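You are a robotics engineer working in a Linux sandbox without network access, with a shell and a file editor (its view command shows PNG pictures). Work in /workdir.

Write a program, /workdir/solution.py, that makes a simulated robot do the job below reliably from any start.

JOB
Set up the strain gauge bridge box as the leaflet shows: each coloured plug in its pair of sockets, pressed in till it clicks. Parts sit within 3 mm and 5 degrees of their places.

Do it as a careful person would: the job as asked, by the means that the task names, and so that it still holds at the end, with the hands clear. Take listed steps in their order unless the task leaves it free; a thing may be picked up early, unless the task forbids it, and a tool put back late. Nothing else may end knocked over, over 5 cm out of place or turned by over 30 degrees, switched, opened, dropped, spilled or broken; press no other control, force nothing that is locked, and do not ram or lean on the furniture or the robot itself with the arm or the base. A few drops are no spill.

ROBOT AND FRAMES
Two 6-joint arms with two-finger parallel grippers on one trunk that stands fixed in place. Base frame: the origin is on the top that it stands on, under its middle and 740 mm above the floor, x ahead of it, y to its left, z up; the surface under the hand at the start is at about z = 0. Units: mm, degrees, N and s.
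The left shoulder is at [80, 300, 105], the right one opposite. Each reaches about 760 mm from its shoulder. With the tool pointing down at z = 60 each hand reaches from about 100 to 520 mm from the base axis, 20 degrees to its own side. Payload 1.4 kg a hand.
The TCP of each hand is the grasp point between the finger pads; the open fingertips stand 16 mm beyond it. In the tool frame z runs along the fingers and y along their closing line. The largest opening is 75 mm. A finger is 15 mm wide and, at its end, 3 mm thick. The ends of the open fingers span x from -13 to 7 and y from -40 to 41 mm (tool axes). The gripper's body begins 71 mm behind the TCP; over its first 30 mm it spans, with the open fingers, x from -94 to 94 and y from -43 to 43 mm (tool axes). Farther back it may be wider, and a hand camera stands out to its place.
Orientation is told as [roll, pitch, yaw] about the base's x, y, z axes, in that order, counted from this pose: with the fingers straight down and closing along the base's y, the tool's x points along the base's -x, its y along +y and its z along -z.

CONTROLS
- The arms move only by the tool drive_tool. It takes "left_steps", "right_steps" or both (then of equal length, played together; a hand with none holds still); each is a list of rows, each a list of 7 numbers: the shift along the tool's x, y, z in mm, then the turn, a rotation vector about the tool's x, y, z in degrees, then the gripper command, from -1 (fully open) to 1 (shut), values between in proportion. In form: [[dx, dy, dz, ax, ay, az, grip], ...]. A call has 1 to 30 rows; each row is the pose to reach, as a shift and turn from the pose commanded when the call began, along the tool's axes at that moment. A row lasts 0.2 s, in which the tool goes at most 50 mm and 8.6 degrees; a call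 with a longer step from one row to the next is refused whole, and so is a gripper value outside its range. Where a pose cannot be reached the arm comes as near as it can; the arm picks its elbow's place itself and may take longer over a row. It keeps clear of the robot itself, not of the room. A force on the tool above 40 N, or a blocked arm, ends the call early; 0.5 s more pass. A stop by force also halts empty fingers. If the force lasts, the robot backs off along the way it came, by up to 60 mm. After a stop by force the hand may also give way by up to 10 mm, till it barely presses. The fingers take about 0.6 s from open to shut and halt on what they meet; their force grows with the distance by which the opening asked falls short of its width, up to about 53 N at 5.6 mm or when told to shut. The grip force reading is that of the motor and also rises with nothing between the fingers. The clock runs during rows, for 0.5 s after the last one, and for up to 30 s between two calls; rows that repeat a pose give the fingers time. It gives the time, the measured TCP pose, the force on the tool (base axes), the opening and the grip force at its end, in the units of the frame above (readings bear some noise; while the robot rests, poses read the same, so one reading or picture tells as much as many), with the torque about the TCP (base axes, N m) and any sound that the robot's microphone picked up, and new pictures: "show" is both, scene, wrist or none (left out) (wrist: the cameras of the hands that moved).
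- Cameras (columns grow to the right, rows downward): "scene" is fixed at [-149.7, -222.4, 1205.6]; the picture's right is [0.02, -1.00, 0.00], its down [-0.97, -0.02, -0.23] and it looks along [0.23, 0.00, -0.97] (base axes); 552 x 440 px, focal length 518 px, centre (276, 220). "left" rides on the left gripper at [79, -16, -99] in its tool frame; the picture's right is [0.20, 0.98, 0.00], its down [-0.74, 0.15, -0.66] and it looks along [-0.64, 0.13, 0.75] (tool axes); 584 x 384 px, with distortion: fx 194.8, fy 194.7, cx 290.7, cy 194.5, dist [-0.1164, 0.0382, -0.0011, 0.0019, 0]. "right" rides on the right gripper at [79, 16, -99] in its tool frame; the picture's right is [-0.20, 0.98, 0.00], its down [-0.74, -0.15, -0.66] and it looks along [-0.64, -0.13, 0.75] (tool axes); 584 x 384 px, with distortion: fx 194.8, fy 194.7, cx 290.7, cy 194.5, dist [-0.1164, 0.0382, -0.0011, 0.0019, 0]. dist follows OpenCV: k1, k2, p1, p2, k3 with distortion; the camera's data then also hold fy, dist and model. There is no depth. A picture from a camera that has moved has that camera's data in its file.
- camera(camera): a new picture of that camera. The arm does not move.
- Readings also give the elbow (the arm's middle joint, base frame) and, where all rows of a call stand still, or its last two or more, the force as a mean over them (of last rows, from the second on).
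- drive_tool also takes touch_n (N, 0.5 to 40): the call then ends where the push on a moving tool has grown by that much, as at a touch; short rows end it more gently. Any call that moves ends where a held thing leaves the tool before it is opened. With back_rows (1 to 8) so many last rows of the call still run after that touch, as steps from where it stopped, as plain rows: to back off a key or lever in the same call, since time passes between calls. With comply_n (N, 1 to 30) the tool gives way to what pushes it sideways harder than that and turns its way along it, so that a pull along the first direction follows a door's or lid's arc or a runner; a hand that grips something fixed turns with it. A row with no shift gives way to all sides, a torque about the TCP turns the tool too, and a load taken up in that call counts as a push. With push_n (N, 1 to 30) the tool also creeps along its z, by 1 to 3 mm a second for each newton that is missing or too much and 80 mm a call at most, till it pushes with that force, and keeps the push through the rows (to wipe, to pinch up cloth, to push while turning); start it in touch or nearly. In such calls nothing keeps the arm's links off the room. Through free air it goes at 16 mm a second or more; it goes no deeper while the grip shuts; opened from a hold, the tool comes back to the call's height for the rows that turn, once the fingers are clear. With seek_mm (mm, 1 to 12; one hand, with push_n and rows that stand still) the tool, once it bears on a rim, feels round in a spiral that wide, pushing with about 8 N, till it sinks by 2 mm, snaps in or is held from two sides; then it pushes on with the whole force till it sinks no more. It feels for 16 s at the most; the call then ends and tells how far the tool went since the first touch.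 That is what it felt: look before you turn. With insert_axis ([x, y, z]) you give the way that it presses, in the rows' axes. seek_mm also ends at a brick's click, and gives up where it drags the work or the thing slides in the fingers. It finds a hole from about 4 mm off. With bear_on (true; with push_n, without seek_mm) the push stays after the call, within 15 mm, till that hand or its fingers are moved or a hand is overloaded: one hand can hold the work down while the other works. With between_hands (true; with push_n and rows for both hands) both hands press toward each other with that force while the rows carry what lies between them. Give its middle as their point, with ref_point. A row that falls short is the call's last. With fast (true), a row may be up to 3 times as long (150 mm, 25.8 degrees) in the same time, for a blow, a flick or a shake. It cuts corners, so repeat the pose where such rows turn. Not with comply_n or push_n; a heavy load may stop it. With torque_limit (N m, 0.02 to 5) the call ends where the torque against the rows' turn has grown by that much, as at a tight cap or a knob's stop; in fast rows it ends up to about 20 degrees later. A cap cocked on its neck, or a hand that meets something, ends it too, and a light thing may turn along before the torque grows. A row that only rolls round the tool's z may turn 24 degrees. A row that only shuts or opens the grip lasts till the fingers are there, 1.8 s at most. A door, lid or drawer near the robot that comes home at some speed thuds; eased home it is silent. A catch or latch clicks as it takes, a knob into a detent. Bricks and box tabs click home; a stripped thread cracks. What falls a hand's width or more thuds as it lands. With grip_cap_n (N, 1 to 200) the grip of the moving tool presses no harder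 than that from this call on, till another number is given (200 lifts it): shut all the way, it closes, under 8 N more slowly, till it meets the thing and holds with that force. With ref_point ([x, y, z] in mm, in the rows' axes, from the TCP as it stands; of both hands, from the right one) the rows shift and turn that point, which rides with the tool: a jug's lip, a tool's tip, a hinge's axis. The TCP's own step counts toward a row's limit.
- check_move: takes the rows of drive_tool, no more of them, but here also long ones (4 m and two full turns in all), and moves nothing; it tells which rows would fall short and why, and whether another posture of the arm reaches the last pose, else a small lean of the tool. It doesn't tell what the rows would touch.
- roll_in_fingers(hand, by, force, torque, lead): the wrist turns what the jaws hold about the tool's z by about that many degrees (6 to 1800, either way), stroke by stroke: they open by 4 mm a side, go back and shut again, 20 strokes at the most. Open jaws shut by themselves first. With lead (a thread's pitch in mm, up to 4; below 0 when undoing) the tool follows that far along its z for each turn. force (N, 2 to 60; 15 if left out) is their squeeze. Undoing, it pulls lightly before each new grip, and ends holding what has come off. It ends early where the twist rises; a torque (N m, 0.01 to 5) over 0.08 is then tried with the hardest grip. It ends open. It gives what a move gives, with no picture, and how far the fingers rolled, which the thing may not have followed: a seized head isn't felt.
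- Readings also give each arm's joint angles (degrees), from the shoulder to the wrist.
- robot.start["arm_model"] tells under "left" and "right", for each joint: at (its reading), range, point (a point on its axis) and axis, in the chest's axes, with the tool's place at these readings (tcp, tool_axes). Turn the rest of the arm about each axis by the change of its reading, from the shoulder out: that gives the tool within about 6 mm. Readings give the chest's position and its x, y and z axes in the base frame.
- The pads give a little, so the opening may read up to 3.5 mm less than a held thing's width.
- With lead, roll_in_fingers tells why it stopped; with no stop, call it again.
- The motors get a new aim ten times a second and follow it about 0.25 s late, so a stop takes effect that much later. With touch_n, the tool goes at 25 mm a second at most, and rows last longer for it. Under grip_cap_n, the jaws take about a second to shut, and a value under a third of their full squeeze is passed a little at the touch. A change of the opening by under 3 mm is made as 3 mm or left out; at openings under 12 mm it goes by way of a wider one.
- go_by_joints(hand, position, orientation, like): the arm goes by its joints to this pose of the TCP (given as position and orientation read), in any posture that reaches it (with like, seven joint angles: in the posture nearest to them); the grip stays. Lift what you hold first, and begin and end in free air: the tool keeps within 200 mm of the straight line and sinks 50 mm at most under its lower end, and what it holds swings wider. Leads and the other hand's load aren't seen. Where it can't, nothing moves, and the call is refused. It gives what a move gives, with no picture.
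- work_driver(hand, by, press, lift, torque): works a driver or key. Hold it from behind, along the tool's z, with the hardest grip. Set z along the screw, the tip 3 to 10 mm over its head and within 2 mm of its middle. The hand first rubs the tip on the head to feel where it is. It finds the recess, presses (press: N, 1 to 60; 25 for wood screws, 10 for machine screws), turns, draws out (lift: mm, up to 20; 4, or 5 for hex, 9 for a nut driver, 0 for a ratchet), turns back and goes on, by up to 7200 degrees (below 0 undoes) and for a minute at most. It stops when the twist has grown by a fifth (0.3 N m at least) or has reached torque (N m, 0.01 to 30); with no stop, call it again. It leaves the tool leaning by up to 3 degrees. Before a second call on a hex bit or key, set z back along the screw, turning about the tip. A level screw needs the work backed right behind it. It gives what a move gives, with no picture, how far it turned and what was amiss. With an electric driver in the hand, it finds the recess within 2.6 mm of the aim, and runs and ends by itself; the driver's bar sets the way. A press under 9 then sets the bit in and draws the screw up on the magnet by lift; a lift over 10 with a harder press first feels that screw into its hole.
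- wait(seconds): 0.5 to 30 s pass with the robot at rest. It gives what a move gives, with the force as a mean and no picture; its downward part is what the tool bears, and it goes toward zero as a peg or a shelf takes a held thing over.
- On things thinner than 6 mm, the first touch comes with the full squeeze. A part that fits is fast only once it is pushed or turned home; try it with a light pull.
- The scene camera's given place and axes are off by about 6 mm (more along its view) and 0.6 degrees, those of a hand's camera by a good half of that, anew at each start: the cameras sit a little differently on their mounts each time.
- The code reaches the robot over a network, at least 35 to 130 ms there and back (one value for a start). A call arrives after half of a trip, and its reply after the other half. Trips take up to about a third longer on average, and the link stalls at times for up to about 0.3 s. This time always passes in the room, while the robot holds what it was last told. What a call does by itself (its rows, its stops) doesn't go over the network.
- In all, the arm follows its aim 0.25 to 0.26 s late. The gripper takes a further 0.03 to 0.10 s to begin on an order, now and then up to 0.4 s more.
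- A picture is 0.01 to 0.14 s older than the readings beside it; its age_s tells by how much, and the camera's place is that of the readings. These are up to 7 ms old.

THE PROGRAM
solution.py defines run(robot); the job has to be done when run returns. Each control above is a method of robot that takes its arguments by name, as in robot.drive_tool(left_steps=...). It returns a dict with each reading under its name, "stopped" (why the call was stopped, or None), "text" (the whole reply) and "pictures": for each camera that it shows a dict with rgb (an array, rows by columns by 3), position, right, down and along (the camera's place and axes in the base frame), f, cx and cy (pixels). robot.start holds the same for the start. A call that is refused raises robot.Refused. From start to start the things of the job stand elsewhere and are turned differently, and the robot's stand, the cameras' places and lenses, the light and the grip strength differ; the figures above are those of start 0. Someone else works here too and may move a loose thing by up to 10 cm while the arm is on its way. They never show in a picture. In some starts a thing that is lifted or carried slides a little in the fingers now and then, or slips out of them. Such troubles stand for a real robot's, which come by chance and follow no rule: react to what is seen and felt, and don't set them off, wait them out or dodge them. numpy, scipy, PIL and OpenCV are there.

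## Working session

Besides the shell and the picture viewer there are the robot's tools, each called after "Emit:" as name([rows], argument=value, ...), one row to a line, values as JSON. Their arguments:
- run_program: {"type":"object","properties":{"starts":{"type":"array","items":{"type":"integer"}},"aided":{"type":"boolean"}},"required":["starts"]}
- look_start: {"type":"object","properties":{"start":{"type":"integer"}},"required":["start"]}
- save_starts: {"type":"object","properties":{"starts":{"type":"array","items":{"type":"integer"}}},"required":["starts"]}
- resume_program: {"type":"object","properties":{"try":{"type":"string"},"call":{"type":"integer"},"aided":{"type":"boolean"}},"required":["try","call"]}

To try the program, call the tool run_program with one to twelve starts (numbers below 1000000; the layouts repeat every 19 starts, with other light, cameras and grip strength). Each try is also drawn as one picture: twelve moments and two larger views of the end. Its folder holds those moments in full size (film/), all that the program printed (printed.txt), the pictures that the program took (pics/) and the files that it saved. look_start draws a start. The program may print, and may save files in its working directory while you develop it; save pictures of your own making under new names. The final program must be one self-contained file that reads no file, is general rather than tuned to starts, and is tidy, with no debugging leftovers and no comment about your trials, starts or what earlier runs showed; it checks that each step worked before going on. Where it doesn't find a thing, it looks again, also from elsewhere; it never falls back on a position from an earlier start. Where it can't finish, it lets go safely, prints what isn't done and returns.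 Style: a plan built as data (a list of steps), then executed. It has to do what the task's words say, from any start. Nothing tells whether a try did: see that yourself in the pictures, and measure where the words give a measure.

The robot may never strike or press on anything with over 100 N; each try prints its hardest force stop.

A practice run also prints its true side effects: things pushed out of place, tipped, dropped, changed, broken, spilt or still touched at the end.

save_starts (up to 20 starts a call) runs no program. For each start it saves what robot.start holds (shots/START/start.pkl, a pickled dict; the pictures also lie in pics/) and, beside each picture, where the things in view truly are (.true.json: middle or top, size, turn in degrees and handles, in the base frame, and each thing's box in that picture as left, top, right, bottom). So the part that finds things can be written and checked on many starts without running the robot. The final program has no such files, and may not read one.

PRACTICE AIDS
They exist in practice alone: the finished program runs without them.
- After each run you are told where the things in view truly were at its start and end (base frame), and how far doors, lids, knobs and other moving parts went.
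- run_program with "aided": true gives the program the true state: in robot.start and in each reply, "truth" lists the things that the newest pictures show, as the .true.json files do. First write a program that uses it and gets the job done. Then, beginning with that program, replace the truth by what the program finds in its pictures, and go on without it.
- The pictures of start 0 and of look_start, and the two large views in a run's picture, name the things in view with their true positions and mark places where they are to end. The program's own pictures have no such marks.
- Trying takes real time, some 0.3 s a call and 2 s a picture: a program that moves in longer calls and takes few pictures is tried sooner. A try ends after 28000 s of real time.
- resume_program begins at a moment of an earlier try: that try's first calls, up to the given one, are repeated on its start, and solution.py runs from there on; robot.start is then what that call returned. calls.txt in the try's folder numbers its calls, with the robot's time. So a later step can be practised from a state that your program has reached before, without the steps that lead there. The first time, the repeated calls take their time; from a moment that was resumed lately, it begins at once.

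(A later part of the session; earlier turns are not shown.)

```bash
cd /workdir && cat src/a_*.py src/b_*.py src/c_*.py
```

```text
"""Sets up the strain gauge bridge box as its leaflet shows.

The arms first calibrate themselves on the printed sockets of the box and map
the table with their hand cameras. Each plug is then brought to its sockets,
passing from hand to hand where the grip has to change, and is pressed in till
it clicks.

Units are mm, degrees and N. Poses are 4 x 4 matrices in a frame close to the
robot's base frame, in which the table is z = 0.
"""
import copy
import functools
import itertools
import math
import re
from collections import Counter
from collections.abc import Callable
from dataclasses import dataclass

import cv2
import numpy as np
from numpy.linalg import inv
from scipy.optimize import least_squares
from scipy.sparse.csgraph import dijkstra
from scipy.spatial import ConvexHull
from scipy.spatial.transform import Rotation


class Setback(Exception):
    """A step did not work; it may work after a new look."""


class NoView(Setback):
    """No camera can get to where it would show a place."""


# ---------------------------------------------------------------- geometry

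UP = np.array([0.0, 0.0, 1.0])


def turn_in_plane(i, j, angle):
    """Rotations that turn axis i toward axis j, for one angle or an array of them."""
    c, s = np.cos(np.radians(angle)), np.sin(np.radians(angle))
    turn = np.zeros(np.shape(angle) + (3, 3))
    turn[..., i, i], turn[..., j, i], turn[..., i, j], turn[..., j, j] = c, s, -s, c
    turn[..., 3 - i - j, 3 - i - j] = 1
    return turn


rx, ry, rz = (functools.partial(turn_in_plane, *plane) for plane in ((1, 2), (2, 0), (0, 1)))


def frame(rotation, position=(0, 0, 0)):
    pose = np.zeros(np.shape(rotation)[:-2] + (4, 4))
    pose[..., :3, :3], pose[..., :3, 3], pose[..., 3, 3] = rotation, position, 1
    return pose


def shift(x, y, z):
    return frame(np.eye(3), (x, y, z))


def slide(move):
    """The pose or poses made of a shift along x and y and a turn about z."""
    move = np.asarray(move, float)
    return frame(rz(move[..., 2]), move * [1, 1, 0])


def levelled(pose):
    """The pose set down flat on the table."""
    return slide([pose[0, 3], pose[1, 3], heading(pose[:, 0])])


def apply(pose, points):
    return np.asarray(points, float) @ pose[:3, :3].T + pose[:3, 3]


def twist(vector):
    """The pose made of a shift and a rotation vector."""
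    return frame(cv2.Rodrigues(np.radians(vector[3:]))[0], vector[:3])


def twists(vectors):
    return frame(Rotation.from_rotvec(vectors[:, 3:], degrees=True).as_matrix(), vectors[:, :3])


def apart(poses, pose, lever=20):
    """How far poses are from a pose, turns being counted at the end of a lever."""
    return np.linalg.norm((poses - pose)[..., :3, :] * [0.7 * lever, 0.7 * lever, 0.7 * lever, 1], axis=(-2, -1))


def untwist(pose):
    turn = cv2.Rodrigues(np.ascontiguousarray(pose[:3, :3]))[0]
    return np.concatenate([pose[:3, 3], np.degrees(turn.ravel())])


def norm(vectors):
    return np.linalg.norm(vectors, axis=-1)


def heading(vector):
    return np.degrees(np.arctan2(vector[..., 1], vector[..., 0]))


def grid(*axes):
    return np.stack(np.meshgrid(*axes, indexing="ij"), -1).reshape(-1, len(axes)).astype(float)


def block(xs, ys, zs):
    """A solid: eight corners, ordered like those of this box between pairs of limits."""
    return grid(xs, ys, zs)


def skin(solid, spacing):
    """Points spread over the faces of a solid."""
    corners = solid.reshape(2, 2, 2, 3)
    counts = [int(norm(np.diff(corners, axis=axis)).max() / spacing) + 2 for axis in range(3)]
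    parts = grid(*(np.linspace(0, 1, count) for count in counts))
    parts = parts[(parts % 1 == 0).any(1)]
    return np.abs(1 - grid(*[(0, 1)] * 3) - parts[:, None]).prod(2) @ solid


FACES = np.array([[0, 1, 3, 2], [4, 5, 7, 6], [0, 1, 5, 4], [2, 3, 7, 6], [0, 2, 6, 4], [1, 3, 7, 5]])


class Obstacles:
    """Convex solids, kept as the planes of their faces, with a berth round their sides."""

    def __init__(self, solids, berth=0.0):
        solids = np.array(solids)
        faces = solids[:, FACES].transpose(2, 1, 0, 3)
        normals = np.cross(faces[2] - faces[0], faces[3] - faces[1])
        outward = np.sign((normals * (faces.mean(0) - solids.mean(1))).sum(2))
        self.normals = (normals * (outward / norm(normals))[..., None]).astype(np.float32)
        offsets = (self.normals * faces).sum(3).max(0) + berth * norm(self.normals[..., :2])
        self.offsets = offsets[..., None].astype(np.float32)

    def between(self, a, b):
        """For each solid, whether it may come between two points."""
        return (self.normals @ np.float32([a, b]).T - self.offsets).min(2).max(0) < 5

    def distance(self, points):
        """At most the distance from each point to the nearest solid; below zero inside it."""
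        return (self.normals @ np.asarray(points, np.float32).T - self.offsets).max(0).min(0)


# ---------------------------------------------------------------- the kit

# A plug's frame: the middle of its body, x across both pins, z away from them.
PLUG_HALF = np.array([17.0, 8.0, 16.0])
PIN_X, PIN_LENGTH = 9.5, 14.0
PIN_TIPS = -(PLUG_HALF[2] + PIN_LENGTH) * UP
PLUG_BODY = block((-17, 17), (-8, 8), (-16, 16))
PLUG_PINS = block((-11.5, 11.5), (-2, 2), (-30, -16))
PLUG_SKIN = np.vstack([skin(PLUG_BODY, 9), skin(PLUG_PINS, 9)])
HALF_TURN = frame(rz(180))

# Box, boards and leaflet: on the table under the middle, y away from the reader.
BOX_TOP = 48.0
BOX = block((-128, 128), (-75, 75), (0, BOX_TOP))
CONNECTORS = block((-137, -126), (-55, 55), (14, 36))
ROWS = {1: 34.0, 2: -8.0, 3: -50.0}
COLUMNS = {"bridge": -84.0, "dummy": -28.0, "shunt": 28.0, "gain": 84.0}
SOCKETS = np.array([[x + side * PIN_X, y, BOX_TOP]
                    for y in ROWS.values() for x in COLUMNS.values() for side in (-1, 1)])
BOARD = block((-75, 75), (-105, 105), (0, 6))
HOLDER = block((-16, 16), (-6, 6), (6, 22))
HOLDERS = grid((-36, 36), (-58, 2, 62), [0])
BOARD_LABEL = block((-36, 36), (-104, -86), (0, 8))
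LEAFLET = np.array([[x, y, z] for x in (-210, 210) for y, z in ((-96, 0), (42, 265), (96, 0), (48, 265))], float)

# The leaflet's steps 2 to 7, two plugs each, in their order.
WIRING = {(1, "bridge"): "black", (1, "dummy"): "blue",
          (1, "shunt"): "yellow", (1, "gain"): "white",
          (2, "bridge"): "black", (2, "dummy"): "green",
          (2, "shunt"): "red", (2, "gain"): "orange",
          (3, "bridge"): "black", (3, "shunt"): "red",
          (3, "gain"): "white"}

TABLE = block((-1500, 1500), (-1500, 1500), (-100, 0))
STAND_FEET = np.array([[0.0, 0.0, 0.0], [60.0, -300.0, 0.0], [60.0, 300.0, 0.0]])
STAND = [block((-22, 22), (-22, 22), (0, 1200)), block((-32, 32), (-32, 32), (0, 70)),
         block((-46, 46), (-46, 46), (0, 25)),
         *(block((22, 98), (y - half, y + half), (0, top)) for y in (-300, 300) for half, top in ((100, 20), (40, 80)))]
# Where low things and the upright leaflet may be as long as they have not been seen.
LOW_ZONE = TABLE + 70 * UP
FAR_ZONE = apply(frame(rz(-90), (530, 0, 0)), LEAFLET * [4, 1.3, 1.1])
ZONE_BEHIND_BOX = LEAFLET * [1.6, 1.3, 1.1] + [0, 250, 0]


@dataclass(eq=False)
class Plug:
    colour: str
    pose: np.ndarray
    merit: float = 1.0


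def stands(pose):
    return pose[2, 2] > 0.9


class Bench:
    """What is known of the things on the table."""

    def __init__(self):
        self.box = self.leaflet = None
        self.boards, self.holders, self.loose = [], [], []
        self.plugged, self.clicked = {}, set()
        self.mapped, self.nudged = False, 0.0

    def seat(self, pair):
        row, column = pair
        return self.box @ shift(COLUMNS[column], ROWS[row], BOX_TOP + PLUG_HALF[2])

    def furniture(self):
        """What plugs can rest on."""
        return [TABLE, apply(self.box, BOX), apply(self.box, CONNECTORS), apply(self.leaflet, LEAFLET),
                *(apply(board, BOARD) for board in self.boards), *(apply(holder, HOLDER) for holder in self.holders)]

    def plug_solids(self, but=None):
        return ([apply(self.seat(pair), PLUG_BODY) for pair in self.plugged if pair != but]
                + [apply(plug.pose, solid) for plug in self.loose if plug is not but
                   for solid in (PLUG_BODY, PLUG_PINS)])

    def solids(self, but=None):
        """All that a hand must keep off; whole regions as long as the table is not mapped."""
        if self.leaflet is None:
            return [LOW_ZONE, *STAND, FAR_ZONE if self.box is None else apply(self.box, ZONE_BEHIND_BOX)]
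        return self.furniture() + STAND + self.plug_solids(but) + ([] if self.mapped else [LOW_ZONE])

    def room_at(self, places):
        """How much bare table there is round places; none where the table may end."""
        known = np.vstack([*STAND, apply(self.box, BOX), *(apply(board, BOARD) for board in self.boards)])
        sides = ConvexHull(known[:, :2]).equations
        on_table = (places[:, :2] @ sides[:, :2].T + sides[:, 2]).max(1) < -15
        things = Obstacles(self.furniture()[1:] + STAND + self.plug_solids())
        return on_table * things.distance(places * [1, 1, 0] + 3 * UP)

    def views_of(self, place, views, but=None):
        """The views that show a place best, with whatever stands before it masked out."""
        solids = np.array(self.furniture()[1:] + self.plug_solids(but))
        solids = solids[solids[..., 2].max(1) > place[2] + 3]
        walls = Obstacles(solids)
        return best_views([view.without(solids[walls.between(place, view.pose[:3, 3])])
                           for view in best_views(views, place, 8)], place, 4)


# ---------------------------------------------------------------- the arms

UPPER_ARM, FOREARM, WRIST = 264.0, (245.0, 60.0), 74.0
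WRIST_TO_TCP = np.array([44.04, 0.0, 166.3])
TOOL_DOWN = np.diag([-1.0, 1.0, -1.0])
FULL_OPENING = 75.0
GIVE_PER_NM = np.array([0.72, 0.72, 0.72, 5.7, 5.7, 5.7])
LINK_MASS = np.array([1.4, 1.0, 0.45, 0.4, 0.7])
GEAR_PLAY = np.array([0.14, 0.01, 0.01, 0.02, 0.05, 0.05])
SAG_PER_NM = np.array([0.0, 0.04, 0.1, 0.25, 0.5, 0.0])
LINK_SOLIDS = [block((-38, 38), (-42, 42), (-38, UPPER_ARM + 38)),
               block((-38, 280), (-40, 40), (22, 98)),
               block((-35, 88), (-36, 36), (-WRIST - 34, 20))]
LINK_SKINS = [skin(solid, 35) for solid in LINK_SOLIDS]

# Sections through a finger: z, the x of its back and front, its inner and outer face.
FINGER = [(16, -8, 7, 0, 3), (-5, -20, 8, 0, 8), (-33, -42, 11, 1, 21), (-56, -76, 14, 2, 25)]


def gripper_solids(opening):
    """The convex parts of fingers and palm, in the tool frame."""
    solids = [block((-100, 8), (-46, 46), (-56, -90)), block((-75, -13), (-31, 31), (-90, -135))]
    for side in (-1, 1):
        rings = [grid((back, front), (side * (opening / 2 + inner), side * (opening / 2 + outer)), [z])
                 for z, back, front, inner, outer in FINGER]
        solids += [np.vstack(pair) for pair in zip(rings, rings[1:])]
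        solids.append(block((-100, 14), (side * (opening / 2 + 2), side * (opening / 2 + 25)), (-54, -66)))
    return solids


def hand_solids(opening, sign):
    """The gripper with its motor, the camera's bracket and the camera."""
    return gripper_solids(opening) + [block((-76, -12), (-32, 32), (-135, -215)),
                                      block((-13, 80), (-22, 22), (-100, -135)),
                                      block((70, 105), (-34 * sign, -2 * sign), (-89, -126))]


@functools.cache
def hand_skin(opening, sign):
    return np.vstack([skin(solid, min(5 - solid[:, 2].mean() / 4, 24)) for solid in hand_solids(opening, sign)])


class Arm:
    """One arm: its kinematics, their errors as calibrated, and its motion."""

    def __init__(self, robot, side):
        self.robot, self.side = robot, side
        self.sign = 1.0 if side == "left" else -1.0
        self.foot = np.array([60.0, 300.0 * self.sign, 0.0])
        self.limits = np.delete(robot.start["arm_model"][side]["range"], 2, axis=0)
        self.reply = robot.start
        self.joints = self.command = self.first_joints = self.inverse(self.read_pose())
        self.travel_sense = np.zeros(6)
        self.opening = FULL_OPENING
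        self.plug = self.grasp = self.measured_grasp = None
        self.in_doubt = False
        self.sounds = []
        self.table_colour = 180 * TABLE_TINT
        self.given_mount = inv(self.read_pose()) @ camera_pose(robot.start["pictures"][side])
        self.set_errors(np.zeros(18))

    def set_errors(self, errors):
        """Joint offsets, the error of the camera's mount, and that of the arm as a whole."""
        self.errors = errors
        self.low, self.high = self.limits.T + [np.maximum(errors[:6], 0), np.minimum(errors[:6], 0)]
        self.mount = self.given_mount @ twist(errors[6:12])
        read, bent = (self.chain(self.first_joints + d)[0][:3, 3] for d in (0, self.deviation(self.first_joints)))
        self.stand = shift(*read) @ twist(errors[12:]) @ shift(*-bent)

    def chain(self, q):
        """The tool's pose, and a point and the axis of each joint, of a faultless arm."""
        s = self.sign
        turn = rz(-s * q[0])
        across = turn[:, 1]
        base = self.foot + 105 * UP
        shoulder = base + 20 * turn[:, 0]
        elbow = shoulder + turn @ ry(q[1])[:, 2] * UPPER_ARM
        knuckle = elbow + turn @ ry(q[1] + q[2] - 90) @ [FOREARM[0], 0, FOREARM[1]]
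        turn = turn @ ry(q[1] + q[2] + q[3] - 180)
        wrist = knuckle - WRIST * turn[:, 2]
        hand = turn @ rx(s * (q[4] - 90))
        tool = hand @ rz(s * q[5]) @ TOOL_DOWN
        return (frame(tool, wrist + tool @ WRIST_TO_TCP),
                np.array([base, shoulder, elbow, knuckle, wrist, wrist]),
                np.array([-s * UP, across, across, across, s * turn[:, 0], s * hand[:, 2]]))

    def inverse(self, pose):
        """The joints that bring a faultless arm to a pose or poses; stretched out if too far."""
        wrist = pose[..., :3, 3] - pose[..., :3, :3] @ WRIST_TO_TCP - self.foot - 105 * UP
        azimuth = heading(wrist)
        hand = rz(-azimuth) @ pose[..., :3, :3] @ TOOL_DOWN
        pitch = np.arctan2(hand[..., 0, 2], hand[..., 2, 2])
        yaw = np.arcsin(np.clip(-hand[..., 1, 2], -1, 1))
        roll = np.arctan2(hand[..., 1, 0], hand[..., 1, 1])
        out = norm(wrist[..., :2]) - 20 + WRIST * np.sin(pitch)
        height = wrist[..., 2] + WRIST * np.cos(pitch)
        forearm = np.hypot(*FOREARM)
        cosine = (out ** 2 + height ** 2 - UPPER_ARM ** 2 - forearm ** 2) / (2 * UPPER_ARM * forearm)
        bend = np.arccos(np.clip(cosine, -1, 1))
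        shoulder = np.arctan2(out, height) - np.arctan2(forearm * np.sin(bend), UPPER_ARM + forearm * np.cos(bend))
        elbow = bend + np.arctan2(FOREARM[1], FOREARM[0])
        knuckle = (pitch - shoulder - elbow) % (2 * np.pi) - np.pi
        angles = np.degrees([shoulder, elbow, knuckle, np.pi / 2 + self.sign * yaw, self.sign * roll])
        return np.stack([-self.sign * azimuth, *angles], -1)

    def deviation(self, q):
        """How far the links stand from their motors: offsets, and sag under their weight."""
        tool, points, axes = self.chain(q)
        middles = np.array([points[1:3].mean(0), points[2:4].mean(0), points[3], points[4],
                            apply(tool, [-34, 0, -100])])
        carried = np.triu(np.ones((6, 5)), -1) * LINK_MASS * 9.81e-3
        lever = carried @ middles - carried.sum(1)[:, None] * points
        return self.errors[:6] + SAG_PER_NM * (lever[:, 0] * axes[:, 1] - lever[:, 1] * axes[:, 0])

    def tool_at(self, q, sense=0.0):
        return self.stand @ self.chain(q + self.deviation(q) - GEAR_PLAY * sense)[0]

    def leeway(self, pose):
        """How far the joints stay from their limits at a true pose or poses of the tool."""
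        links = self.inverse(inv(self.stand) @ pose)
        short_of_stretched = ((links[..., 2] - 14) / 10) ** 2 - 0.2
        return np.minimum(np.minimum(links - self.low, self.high - links).min(-1), short_of_stretched)

    def eased(self, pose):
        """The pose, with the fingers leaning outward where the wrist cannot bend down so far."""
        links = self.inverse(inv(self.stand) @ pose)
        bearing, lean = rz(-self.sign * links[0]), np.clip(links[3] + 3 - self.high[3], 0, 12)
        return frame(bearing @ ry(-1.4 * lean) @ bearing.T @ pose[:3, :3], pose[:3, 3])

    def motors(self, pose):
        """The motor angles for a true pose of the tool."""
        links = self.inverse(inv(self.stand) @ pose)
        return links - self.deviation(links - self.errors[:6])

    def solve(self, pose):
        pose = self.eased(pose)
        if self.leeway(pose) < 0:
            raise Setback(f"the {self.side} arm cannot reach there")
        return self.motors(pose)

    def links(self, tool):
        """The poses of the upper arm, the forearm and the wrist for a pose of the tool."""
        q = self.inverse(tool)
        return frame(rz(-self.sign * q[0]) @ ry(np.cumsum(q[1:4]) - [0, 90, 180]), self.chain(q)[1][1:4])

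    def solids(self, tool=None):
        tool = self.tool if tool is None else tool
        return ([apply(pose, solid) for pose, solid in zip(self.links(tool), LINK_SOLIDS)]
                + [apply(tool, solid) for solid in hand_solids(self.read("opening"), self.sign)])

    @property
    def tool(self):
        return self.tool_at(self.joints, self.travel_sense)

    @property
    def held_pose(self):
        return self.tool @ inv(self.grasp.tool)

    @property
    def heard_click(self):
        return any("snap" in sound or "click" in sound for sound in self.sounds)

    def slid(self):
        self.in_doubt = True
        return Setback("the plug may have slid in the fingers")

    def read(self, name):
        return self.reply[f"{self.side}_{name}"]

    def read_pose(self):
        roll, pitch, yaw = self.read("orientation")
        return frame(rz(yaw) @ ry(pitch) @ rx(roll) @ TOOL_DOWN, self.read("position"))

    def take_reply(self, reply):
        self.reply = reply
        self.sounds.append(reply.get("heard") or "")
        self.take_pose(self.read_pose())

    def take_pose(self, read_pose):
        joints = self.inverse(read_pose)
        self.travel_sense = np.clip(self.travel_sense + (joints - self.joints) / 0.2, -1, 1)
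        self.joints = joints

    def row(self, q, opening):
        step = untwist(inv(self.chain(self.command)[0]) @ self.chain(q)[0])
        return [*step.tolist(), float(1 - 2 * opening / FULL_OPENING)]

    def admits(self, pose, opening, margin):
        """Whether the robot, keeping clear of its body, lets the tool go by a margin beyond this pose."""
        inward = min((STAND_FEET - pose[:3, 3]) * [1, 1, 0], key=norm)
        beyond = shift(*(margin * inward / norm(inward) - UP)) @ pose
        row = self.row(self.motors(self.eased(beyond)), min(opening + 4, FULL_OPENING))
        text = self.robot.check_move(**{f"{self.side}_steps": [row]})["text"]
        stopped_near = re.search(r"robot's body; short by [12]?\d\b", text)
        return "the other arm" in text or not ("no clear posture" in text or stopped_near)

    def rows_to(self, path, pace):
        """Cuts a path of joint angles into rows of at most `pace` mm."""
        rows, start = [], self.command
        for goal in path:
            count = 1
            while True:
                part = np.linspace(start, goal, count + 1)
                poses = [self.chain(q)[0] for q in part]
                steps = np.array([untwist(inv(a) @ b) for a, b in zip(poses, poses[1:])])
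                excess = max(norm(steps[:, :3]).max() / pace, norm(steps[:, 3:]).max() / min(8.0, pace))
                if excess <= 1:
                    break
                count = int(count * excess) + 1
            rows += list(part[1:])
            start = goal
        return rows

    def drive(self, path, pace=40.0, may_fall_short=False):
        """Follows a path of joint angles; raises Setback if a call ends short of it."""
        rows = self.rows_to(path, pace)
        for first in range(0, len(rows), 20):
            part = rows[first:first + 20]
            self.take_reply(self.robot.drive_tool(**{f"{self.side}_steps": [self.row(q, self.opening) for q in part]}))
            self.command = part[-1]
            short = [text for key, text in self.reply.items() if "out of reach" in key]
            reason = self.reply["stopped"] or short and short[0]
            if reason:
                self.rest_here()
                if may_fall_short:
                    return
                raise Setback(f"the {self.side} arm stopped: {reason}")

    def follow(self, way):
        """Goes from posture to posture, slowing at each so as not to cut the corner."""
        self.drive([q for stop in way for q in (stop, stop)])

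    def rest_here(self):
        """Makes the present pose the commanded one."""
        self.command = self.joints
        try:
            self.take_reply(self.robot.go_by_joints(
                hand=self.side, position=self.read("position"), orientation=self.read("orientation"),
                like=self.read("joint angles")))
        except self.robot.Refused:
            pass

    def straight(self, goal, pace=12.0, trim=0.0):
        """Moves the tool along a line; `trim` is added to the motors' aim."""
        start = self.tool_at(self.command - trim)
        move = untwist(inv(start) @ goal)
        count = int(norm(move[:3]) / pace) + 1
        path = [self.solve(start @ twist(move * (i + 1) / count)) for i in range(count)]
        self.drive([q + trim for q in path], pace * 1.2)

    def settle(self, goal, within, tries=5, most=1.2):
        """Trims each motor's aim by up to `most` against friction till the tool is at the goal; gives the trim."""
        aim = self.solve(goal)
        for _ in range(tries):
            if norm(self.tool[:3, 3] - goal[:3, 3]) < within:
                break
            lag = aim + GEAR_PLAY * self.travel_sense - self.joints
            self.drive([aim + np.clip(self.command + 0.9 * lag - aim, -most, most)], pace=12)
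        return self.command - aim

    def torques(self, force, point):
        """The joints' torques in N m that exert a force at a point."""
        _, points, axes = self.chain(self.joints + self.errors[:6])
        return (np.cross(apply(inv(self.stand), point) - points, force) * axes).sum(1) / 1000

    def grip(self, opening):
        self.opening = opening
        self.drive([self.command])

    def look(self):
        """The hand camera's view past the fingers, once the arm has come to rest."""
        for _ in range(4):
            before = self.tool
            picture = self.robot.camera(camera=self.side)["pictures"][self.side]
            self.take_pose(camera_pose(picture) @ inv(self.given_mount))
            if apart(self.tool, before) < 1.3:
                break
        gripper = [apply(self.tool, solid) for solid in gripper_solids(self.read("opening"))]
        return View(picture, self.tool @ self.mount, self.table_colour).without(gripper)
```

```bash
cd /workdir && cat src/k_*.py src/l_*.py
```

```text
# ---------------------------------------------------------------- handling plugs

LAYING_DOWN_COST = 7.0
# Berth from other things, how much wider than the plug the fingers open, and what that costs.
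PICK_MARGINS = [(6, 16, 0), (3, 12, 2), (1.5, 9, 5), (0, 7, 9)]
# Where the sockets may be beside the place that they are seen at, and from how far off they take the pins.
SEARCH_AREA, LEAD_IN = grid(range(-12, 13), range(-12, 13)) / 2, 1.9
# How near its foot an arm can still plug in, and how far the box may be slid to make that room.
LEAST_RADIUS, MOST_NUDGE, NUDGE_RUN_UP = 110.0, 38.0, 9.0
RAKE_STROKE = 50.0


@dataclass
class Pick:
    arm: Arm
    plug: Plug
    grasp: Grasp
    opening: float
    lift: np.ndarray


class Worker(Watcher):
    """Takes plugs up, passes them from hand to hand and plugs them in."""

    def __init__(self, robot):
        super().__init__(robot)
        self.tried = []
        self.top_grasps, self.side_grasps = top_grasps(), side_grasps()
        self.meeting_poses = frame(Rotation.random(50000, 0).as_matrix(),
                                   self.rng.uniform((140, -80, 120), (340, 160, 250), (50000, 3)))

    # Choosing

    def plan_seating(self, arm, grasp, pair, leeway=4.5):
        """Which way round and from how high an arm can offer a plug in this grasp to its sockets, or None."""
        if grasp.width != FACES_APART or grasp.tool[2, 2] > -0.7:
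            return None
        fallen = next((plug for plug in self.bench.loose if plug.pose[2, 3] > BOX_TOP), None)
        space = self.space(arm, grasp.width + 6, but=fallen)
        for hover, offer in itertools.product((52, 28), (np.eye(4), HALF_TURN)):
            low, entry, high = (shift(0, 0, z) @ self.bench.seat(pair) @ offer @ grasp.tool for z in (5, 18, hover))
            if arm.leeway(entry) > leeway and space.clear_line(low, high, 1):
                return offer, hover
        return None

    def picker_for(self, pair):
        """The arm that is farther from a pair of sockets, and so passes plugs to the other."""
        return max(self.arms, key=lambda arm: norm(arm.foot - self.bench.seat(pair)[:3, 3]))

    def seating_grasps(self, taker, pair):
        """The grasps in which it is worth taking a plug over for a pair of sockets."""
        return (top for top in self.top_grasps
                if (top.cost < 2 or taker is not self.picker_for(pair)) and self.plan_seating(taker, top, pair))

    def plan_touch(self, spot, leans, but=None, moves=()):
        """An arm and its most upright pose with the shut fingertips at a spot and room for these moves, or None."""
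        tools = spot @ frame(rx(leans[:, 0]) @ ry(leans[:, 1]) @ TOOL_DOWN @ rz(leans[:, 2])) @ shift(0, 0, -16)
        spaces = [self.space(arm, 0, but=but) for arm in self.arms]
        options = [(norm(lean[:2]) + 6 * bool(lean[2] % 180) + 40 / leeway, space, tool) for space in spaces
                   for lean, tool, leeway in zip(leans, tools, space.arm.leeway(tools)) if leeway > 0.5]
        for _, space, tool in sorted(options, key=lambda option: option[0]):
            if all(space.clear_line(tool, shift(*move) @ tool, 3) for move in (22 * UP, *moves)):
                return space.arm, tool
        return None

    def plan_push(self, pair):
        """An arm and the pose in which it can bear on the top of a plug."""
        leans = grid((0, 6, -6, 12, -12), range(-32, 33, 8), range(0, 360, 30))
        if touch := self.plan_touch(self.bench.seat(pair) @ shift(0, 0, PLUG_HALF[2]), leans, but=pair):
            return touch
        raise Setback("no hand can press on the plug")

    def plan_nudge(self):
        """If free sockets are too near an arm's foot: an arm, its pose before the box, and how far to slide that."""
        bench = self.bench
        radius = min(norm((bench.seat(pair)[:3, 3] - arm.foot)[:2])
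                     for pair in WIRING if pair not in bench.plugged for arm in self.arms)
        stroke = min(LEAST_RADIUS + 10 - radius, MOST_NUDGE - bench.nudged)
        leans = grid((0, 10, -10), range(-50, 51, 10), range(0, 360, 30))
        touch = stroke > 10 and self.plan_touch(bench.box @ shift(0, BOX[0, 1] - NUDGE_RUN_UP - 4, 34), leans)
        return touch and (*touch, stroke)

    def plan_rake(self, plug):
        """An arm, its pose beside a plug that cannot be gripped, and a move that shoves the plug to a better place."""
        place, ways = plug.pose[:3, 3], rz(np.arange(0, 360, 30))[:, :, 0]
        goals = place + RAKE_STROKE * ways
        room = Obstacles(self.bench.solids(plug)[1:]).distance(goals)
        radius = np.min([norm(goals - arm.foot) for arm in self.arms], 0)
        merits = np.minimum(room, 30) - abs(radius - radius.clip(170, 490)) / 2
        leans = grid((0, 15, -15), (0, 15, -15), range(0, 360, 45))
        for way in ways[np.argsort(-merits)[:8]]:
            run_up = 18 - ((apply(plug.pose, PLUG_SKIN) - place) @ way).min()
            move = (run_up + RAKE_STROKE - 6) * way
            if touch := self.plan_touch(shift(*(place - run_up * way - 2 * UP)), leans, plug, [move]):
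                return *touch, move
        self.bench.mapped = False
        raise Setback(f"no hand can get at the {plug.colour} plug")

    def plan_pick(self, plugs, pair):
        """The best way to take up one of these plugs for a pair of sockets, or None."""
        @functools.cache
        def taking(taker):
            return next(self.seating_grasps(taker, pair), None)

        @functools.cache
        def leads_on(arm, grasp):
            if grasp.width == FACES_APART:
                return self.plan_seating(arm, grasp, pair)
            taker = self.other(arm)
            return taking(taker) and gap_between_hands(arm, grasp.squeezed(), taker, taking(taker)) > 4

        if not any(map(taking, self.arms)):
            raise Setback("no hand can reach the sockets")
        options = []
        for plug, arm in itertools.product(plugs, self.arms):
            grasps = self.top_grasps if stands(plug.pose) else self.side_grasps
            tools = plug.pose @ np.array([grasp.tool for grasp in grasps])
            leeways, steepness = arm.leeway(tools), -tools[:, 2, 2]
            costs = ([grasp.cost for grasp in grasps] + 25 / np.maximum(leeways, 1) + 40 * (0.55 - steepness).clip(0)
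                     + sum(4 * np.exp(-apart(tools, tool) / 15) for tool in self.tried))
            for berth, extra, cost in PICK_MARGINS:
                spaces = {width: self.space(arm, width + extra, berth=berth, but=plug)
                          for width in (FACES_APART, SIDES_APART, ENDS_APART)}
                options += [(cost + detour + costs[i], detour, plug, grasps[i], spaces)
                            for i in np.flatnonzero((leeways > 2.5) & (steepness > 0.3))
                            for detour in (0, LAYING_DOWN_COST * (1 + 2 * stands(plug.pose)))]
        for _, detour, plug, grasp, spaces in sorted(options, key=lambda option: option[0]):
            space, tool = spaces[grasp.width], plug.pose @ grasp.tool
            if space.clearance(tool) > 1.5 and (detour or leads_on(space.arm, grasp)):
                for lift in [UP] if stands(plug.pose) else [UP, -tool[:3, 2]]:
                    if space.clear_line(tool, shift(*50 * lift) @ tool, 1.5):
                        return Pick(space.arm, plug, grasp, space.opening, lift)
        return None

    def plan_meeting(self, giver, grasps):
        """One of these grasps for the other hand, and a pose of the plug where it can take it."""
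        taker, given = self.other(giver), giver.grasp

        def comfort(arm, tools):
            return np.minimum(arm.leeway(tools), 42 - abs(arm.inverse(tools)[:, 2] - 90))

        poses = self.meeting_poses[comfort(giver, self.meeting_poses @ given.tool) > 8]
        options = []
        for taken in itertools.islice((g for g in grasps if gap_between_hands(giver, given, taker, g) > 2), 2):
            ease = np.minimum(comfort(giver, poses @ given.tool), comfort(taker, poses @ taken.tool))
            options += [(poses[i, 2, 3] / 12 - min(ease[i], 20), taken, poses[i]) for i in np.flatnonzero(ease > 8)]
        for _, taken, pose in sorted(options, key=lambda option: option[0])[:200]:
            hands = [(giver, given, pose @ given.tool), (taker, taken, pose @ taken.tool)]
            if all(Space(arm, self.bench.solids(), 50).clear_line(tool, tool @ shift(0, 0, -60), 27)
                   and self.space(arm, grasp.width, other_tool=other_tool).clear_line(
                       tool @ shift(0, 0, -20), tool @ shift(0, 0, -60), 5)
                   for (arm, grasp, tool), (_, _, other_tool) in zip(hands, hands[::-1])):
                return taken, pose
        return None

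    def plan_laying_down(self, arm, picker):
        """A pose flat on the table, clear of everything, where the picker can take the plug up well."""
        count = 30000
        poses = frame(rz(self.rng.uniform(0, 360, count)) @ rx(90),
                      self.rng.uniform((110, -250, PLUG_HALF[1]), (450, 250, PLUG_HALF[1]), (count, 3)))
        regrasp = poses @ frame(rx(-100) @ TOOL_DOWN @ rz(-90), (0, 0, -7)) @ PAD @ shift(0, 0, -2)
        if arm.grasp.tool[1, 2] > 0:
            poses = poses @ HALF_TURN
        spaces = self.space(arm, arm.grasp.width + 14, berth=5), self.space(picker, SIDES_APART + 16, berth=6)
        lowest = (apply(poses[0] @ arm.grasp.tool, spaces[0].hand)[:, 2] - spaces[0].padding).min()
        if lowest < -5:
            return None
        poses = shift(0, 0, max(1.0, 2 - lowest)) @ poses
        room = self.bench.room_at(poses[:, :3, 3])
        ease = np.minimum(arm.leeway(poses @ arm.grasp.tool), picker.leeway(regrasp))
        merit = np.where((room > 32) & (ease > 6), np.minimum(ease, 20) + np.minimum(room, 65) / 2, 0)
        for i in np.argsort(-merit)[:min(900, np.count_nonzero(merit))]:
            if all(space.clear_line(tool, shift(0, 0, 50) @ tool, 0.5)
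                   for space, tool in zip(spaces, (poses[i] @ arm.grasp.tool, regrasp[i]))):
                return poses[i]
        return None

    # Doing

    def shut_on(self, arm, plug, width):
        """Shuts the fingers and checks that they hold the plug."""
        wide = arm.opening
        arm.grip(0)
        if width == ENDS_APART and arm.read("opening") < 38:
            width -= PIN_LENGTH
        if abs(arm.read("opening") - width) > 4:
            arm.grip(wide)
            raise self.other(arm).slid() if self.other(arm).plug else self.lost(f"the {plug.colour} plug")
        arm.plug, arm.in_doubt = plug, False
        arm.grasp = arm.measured_grasp = Grasp(inv(plug.pose) @ arm.tool, width).squeezed()

    def take_up(self, pick):
        arm, plug = pick.arm, pick.plug

        def above(height):
            return shift(*height * pick.lift) @ plug.pose @ pick.grasp.tool

        self.tried.append(above(0))
        self.park(self.other(arm))
        arm.opening = pick.opening
        self.go(arm, arm.solve(above(50)))
        views = [self.look(arm)]
        self.check_box(views[0])
        self.locate_resting(plug, views)
        arm.straight(above(24))
        trim = arm.settle(above(24), 1.2, tries=2)
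        self.locate_resting(plug, views + [self.look(arm)])
        self.close_in(arm, above(0), trim)
        self.shut_on(arm, plug, pick.grasp.width)
        self.bench.loose.remove(plug)
        arm.straight(above(50))
        self.locate_held(arm)

    def hand_over(self, giver, taken, pose):
        taker, plug = self.other(giver), giver.plug
        self.go(giver, giver.solve(pose @ giver.grasp.tool))
        self.locate_held(giver)
        if gap_between_hands(giver, giver.grasp, taker, taken) < 1 or apart(giver.held_pose, pose) > 20:
            raise Setback("the grasp is not as planned")
        plug.pose, trim = giver.held_pose, 0.0
        taker.opening = taken.width + 16
        self.go(taker, taker.solve(plug.pose @ taken.tool @ shift(0, 0, -60)))
        for distance in (32, 24):
            taker.straight(plug.pose @ taken.tool @ shift(0, 0, -distance), trim=trim)
            trim = taker.settle(plug.pose @ taken.tool @ shift(0, 0, -distance), 1.5, tries=1)
            plug.pose = self.locate_offered(giver, taker)
        self.close_in(taker, plug.pose @ taken.tool, trim)
        self.shut_on(taker, plug, taken.width)
        self.let_go(giver, 12, -50 * giver.tool[:3, 2])
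        self.measure_grasp(taker, self.look(giver, at_plug=True), 1.3)

    def let_go(self, arm, extra, retreat):
        arm.plug = arm.grasp = None
        arm.grip(arm.read("opening") + extra)
        arm.straight(shift(*retreat) @ arm.tool)

    def lay_down(self, arm, pose):
        plug, tool = arm.plug, pose @ arm.grasp.tool
        self.go(arm, arm.solve(shift(0, 0, 50) @ tool))
        self.check_box(self.locate_held(arm))
        if apart(pose @ arm.grasp.tool, tool) > 5:
            raise Setback("the grasp is not as planned")
        arm.straight(tool, pace=10)
        arm.settle(tool, 2.0, tries=1)
        plug.pose = frame(pose[:3, :3], [*arm.held_pose[:2, 3], PLUG_HALF[1]])
        self.bench.loose.append(plug)
        self.let_go(arm, 14, 45 * UP)
        self.locate_resting(plug, [self.look(arm)])

    def press(self, arm, seated, point, forces):
        """Bears down toward a pose of the tool, harder and harder; gives whether it clicked."""
        arm.sounds.clear()
        torques = np.zeros(6)
        for force in forces:
            height = arm.tool_at(arm.joints - SAG_PER_NM * torques)[2, 3] - seated[2, 3]
            if height < -6 or arm.heard_click:
                break
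            torques = arm.torques(-force * UP, point)
            aim = arm.solve(shift(0, 0, min(height, 10)) @ seated) + (GIVE_PER_NM + SAG_PER_NM) * torques
            arm.drive([aim], pace=6, may_fall_short=True)
        return arm.heard_click

    def push_home(self, pair, height):
        """Presses on the top of a plug that stands so high in its sockets; gives whether it clicked."""
        arm, tool = self.plan_push(pair)
        clear, near, touching = (shift(0, 0, max(height, 5) + gap) @ tool for gap in (17, 10, 1))
        self.park(self.other(arm))
        arm.opening = 0
        self.go(arm, arm.solve(clear))
        arm.straight(near)
        arm.straight(touching, pace=3, trim=arm.settle(near, 1.0))
        clicked = self.press(arm, tool, apply(tool, 16 * UP), [6, 14, 20, 25, 29, 33])
        arm.drive([arm.joints], pace=10)
        arm.straight(clear)
        return clicked

    def plug_in(self, arm, pair, offer, hover):
        bench, plug = self.bench, arm.plug

        def seated(x=0.0, y=0.0):
            return bench.seat(pair) @ shift(x, y, 0) @ offer @ arm.grasp.tool

        planned = seated()
        self.go(arm, arm.solve(shift(0, 0, hover) @ planned))
        view = self.locate_held(arm)
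        self.check_box(view)
        self.track_box(view, pair)
        if apart(seated(), planned, 50) > 7:
            raise Setback("the grasp is not as planned")
        odds = np.exp(-norm(SEARCH_AREA) / 1.2)
        for entered in np.linspace(8, 10.5, 6):
            offset = SEARCH_AREA[((norm(SEARCH_AREA[:, None] - SEARCH_AREA) < LEAD_IN) @ odds).argmax()]
            arm.drive([arm.solve(shift(0, 0, 24) @ seated())], pace=12)
            self.track_box(self.locate_held(arm), pair)
            arm.straight(shift(0, 0, 19) @ seated(*offset), pace=6)
            trim = arm.settle(shift(0, 0, 18) @ seated(*offset), 0.7)
            arm.straight(shift(0, 0, 10) @ seated(*offset), pace=3, trim=trim)
            clicked = self.press(arm, seated(*offset), bench.seat(pair)[:3, 3], [5, 11])
            *landing, height = apply(inv(bench.seat(pair)) @ arm.held_pose, PIN_TIPS) - PIN_TIPS
            if clicked or height < entered:
                break
            odds[norm(SEARCH_AREA - landing) < LEAD_IN] *= 0.1
        else:
            arm.drive([arm.solve(shift(0, 0, hover) @ seated())], pace=12)
            raise arm.slid()
        clicked = clicked or self.press(arm, seated(*offset), bench.seat(pair)[:3, 3], [15, 19, 23, 27])
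        bench.plugged[pair] = plug
        if clicked:
            bench.clicked.add(pair)
        arm.drive([arm.joints], pace=10)
        self.let_go(arm, 7, (hover - 4) * UP)

    def shove(self, arm, tool, move):
        """Shoves what is before the shut fingers along the table; the next survey shows where it got to."""
        clear, goal = shift(0, 0, 22) @ tool, shift(*move) @ tool
        self.park(self.other(arm))
        arm.opening = 0
        self.go(arm, arm.solve(clear))
        self.close_in(arm, tool, arm.settle(clear, 1.5))
        arm.straight(goal, pace=4)
        arm.settle(goal, 4, tries=6, most=15)
        arm.drive([arm.solve(tool)], pace=8)
        self.park(arm)
        self.bench.mapped = False

    def nudge_box(self, arm, tool, stroke):
        self.bench.nudged += stroke
        self.shove(arm, tool, (NUDGE_RUN_UP + stroke) * self.bench.box[:3, 1])

    def set_aside(self, arm):
        """Lets go of the plug just above the barest part of the table, leaning so that it tips onto a face."""
        turn = TOOL_DOWN @ rx(40 * (arm.grasp.width == FACES_APART))
        depth = max(28, -apply(frame(turn) @ inv(arm.grasp.tool), PLUG_SKIN)[:, 2].min())
        tools = frame(rz(heading(GROUND - arm.foot)) @ turn, GROUND + (depth + 3) * UP)
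        space = self.space(arm, arm.grasp.width + 20)
        for tool in tools[np.argsort(-self.bench.room_at(GROUND))]:
            if space.clear_line(tool, tool @ shift(0, 0, -60), 1):
                break
        else:
            raise Setback("there is no room to put the plug down")
        self.go(arm, arm.solve(tool @ shift(0, 0, -60)))
        arm.straight(tool, pace=10)
        self.let_go(arm, 20, -60 * tool[:3, 2])

    def fetch(self, plugs, pair):
        """Takes up one of these plugs, or else shoves one to where it can be taken up."""
        if pick := self.plan_pick(plugs, pair):
            self.take_up(pick)
        else:
            self.shove(*self.plan_rake(plugs[0]))

    def change_grip(self, arm, pair):
        """Passes the plug to the other hand, or lays it down for the hand that can pass it on best."""
        if meeting := self.plan_meeting(arm, self.seating_grasps(self.other(arm), pair)):
            self.hand_over(arm, *meeting)
        elif (pose := self.plan_laying_down(arm, self.picker_for(pair))) is not None:
            self.lay_down(arm, pose)
        elif meeting := self.plan_meeting(arm, sorted(self.side_grasps, key=lambda grasp: grasp.cost)[:100]):
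            self.hand_over(arm, *meeting)
        else:
            self.set_aside(arm)
            raise self.lost("the plug")

    def advance(self, pair):
        """Makes the next move that brings a plug nearer to its pair of sockets."""
        bench, arm = self.bench, next((arm for arm in self.arms if arm.plug), None)
        plugs = [plug for plug in bench.loose if plug.colour == WIRING[pair]]
        if not bench.mapped:
            self.survey()
        elif pair in bench.plugged:
            height = self.height_in(pair, [])
            if height is None:
                del bench.plugged[pair]
                raise self.lost(f"the {WIRING[pair]} plug")
            if self.push_home(pair, height) or height < PROUD:
                bench.clicked.add(pair)
        elif arm is None and (nudge := self.plan_nudge()):
            self.nudge_box(*nudge)
        elif arm is None:
            if not plugs:
                raise self.lost(f"the {WIRING[pair]} plug")
            on_box = [plug for plug in plugs if plug.pose[2, 3] > BOX_TOP]
            self.fetch(on_box[:1] or plugs, pair)
        else:
            self.park(self.other(arm))
            if arm.in_doubt:
                self.inspect_held(arm)
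            elif seating := self.plan_seating(arm, arm.grasp, pair, leeway=2):
                self.plug_in(arm, pair, *seating)
            else:
                self.change_grip(arm, pair)


# ---------------------------------------------------------------- the job

ATTEMPTS = 12
# How a fit can break down on pictures that show too little.
FIT_ERRORS = (ValueError, IndexError, cv2.error)


class Job(Worker):
    """The steps of the plan, and what is done between two attempts at one."""

    def fit_plug(self, pair):
        for _ in range(12):
            self.advance(pair)
            if pair in self.bench.clicked:
                self.tried.clear()
                return
        raise Setback("no grip leads to the sockets")

    def check_plugs(self):
        """Looks at every plug once more, and sees to any that is not home."""
        views = []
        for pair, height in [(pair, self.height_in(pair, views)) for pair in WIRING]:
            if height is None or height > PROUD:
                self.bench.clicked.discard(pair)
                self.fit_plug(pair)

    def withdraw(self):
        """Lays down what a hand still holds and parks both arms."""
        for arm in self.arms:
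            if arm.plug:
                self.set_aside(arm)
        for arm in self.arms:
            self.park(arm)

    def recover(self):
        """Notes a plug that has left the fingers; lifts the hands if things may be anywhere."""
        for arm in self.arms:
            arm.take_reply(arm.robot.wait(seconds=0.5))
            if arm.plug and arm.read("opening") < LEAST_HOLD:
                arm.plug = arm.grasp = None
                self.bench.mapped = False
        if self.bench.boards and not self.bench.mapped:
            self.bench.mapped = True
            try:
                for arm in sorted(self.arms, key=lambda arm: bool(arm.plug)):
                    self.park(arm)
            finally:
                self.bench.mapped = False

    def carry_out(self, step):
        """Attempts a step till it has worked; gives whether it has."""
        for attempt in range(ATTEMPTS):
            try:
                if attempt:
                    self.recover()
                step.action(self, *step.arguments)
                return True
            except (Setback, self.arms[0].robot.Refused, *FIT_ERRORS) as setback:
                print(f"{step.text}: {setback}")
        return False


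@dataclass
class Step:
    text: str
    action: Callable
    arguments: tuple = ()


PLAN = [Step("lift the hands", Job.draw_back),
        Step("find the box", Job.find_box),
        Step("calibrate the arms", Job.calibrate),
        Step("map the table", Job.survey),
        *(Step(f"plug {colour} into {column} {row}", Job.fit_plug, ((row, column),))
          for (row, column), colour in WIRING.items()),
        Step("check the plugs", Job.check_plugs),
        Step("clear the hands", Job.withdraw)]


def run(robot):
    job = Job(robot)
    for number, step in enumerate(PLAN):
        if not job.carry_out(step):
            job.carry_out(PLAN[-1])
            print("Not done:", "; ".join(left.text for left in PLAN[number:-1] or [step]))
            return
    print("The bridge box is set up.")
```

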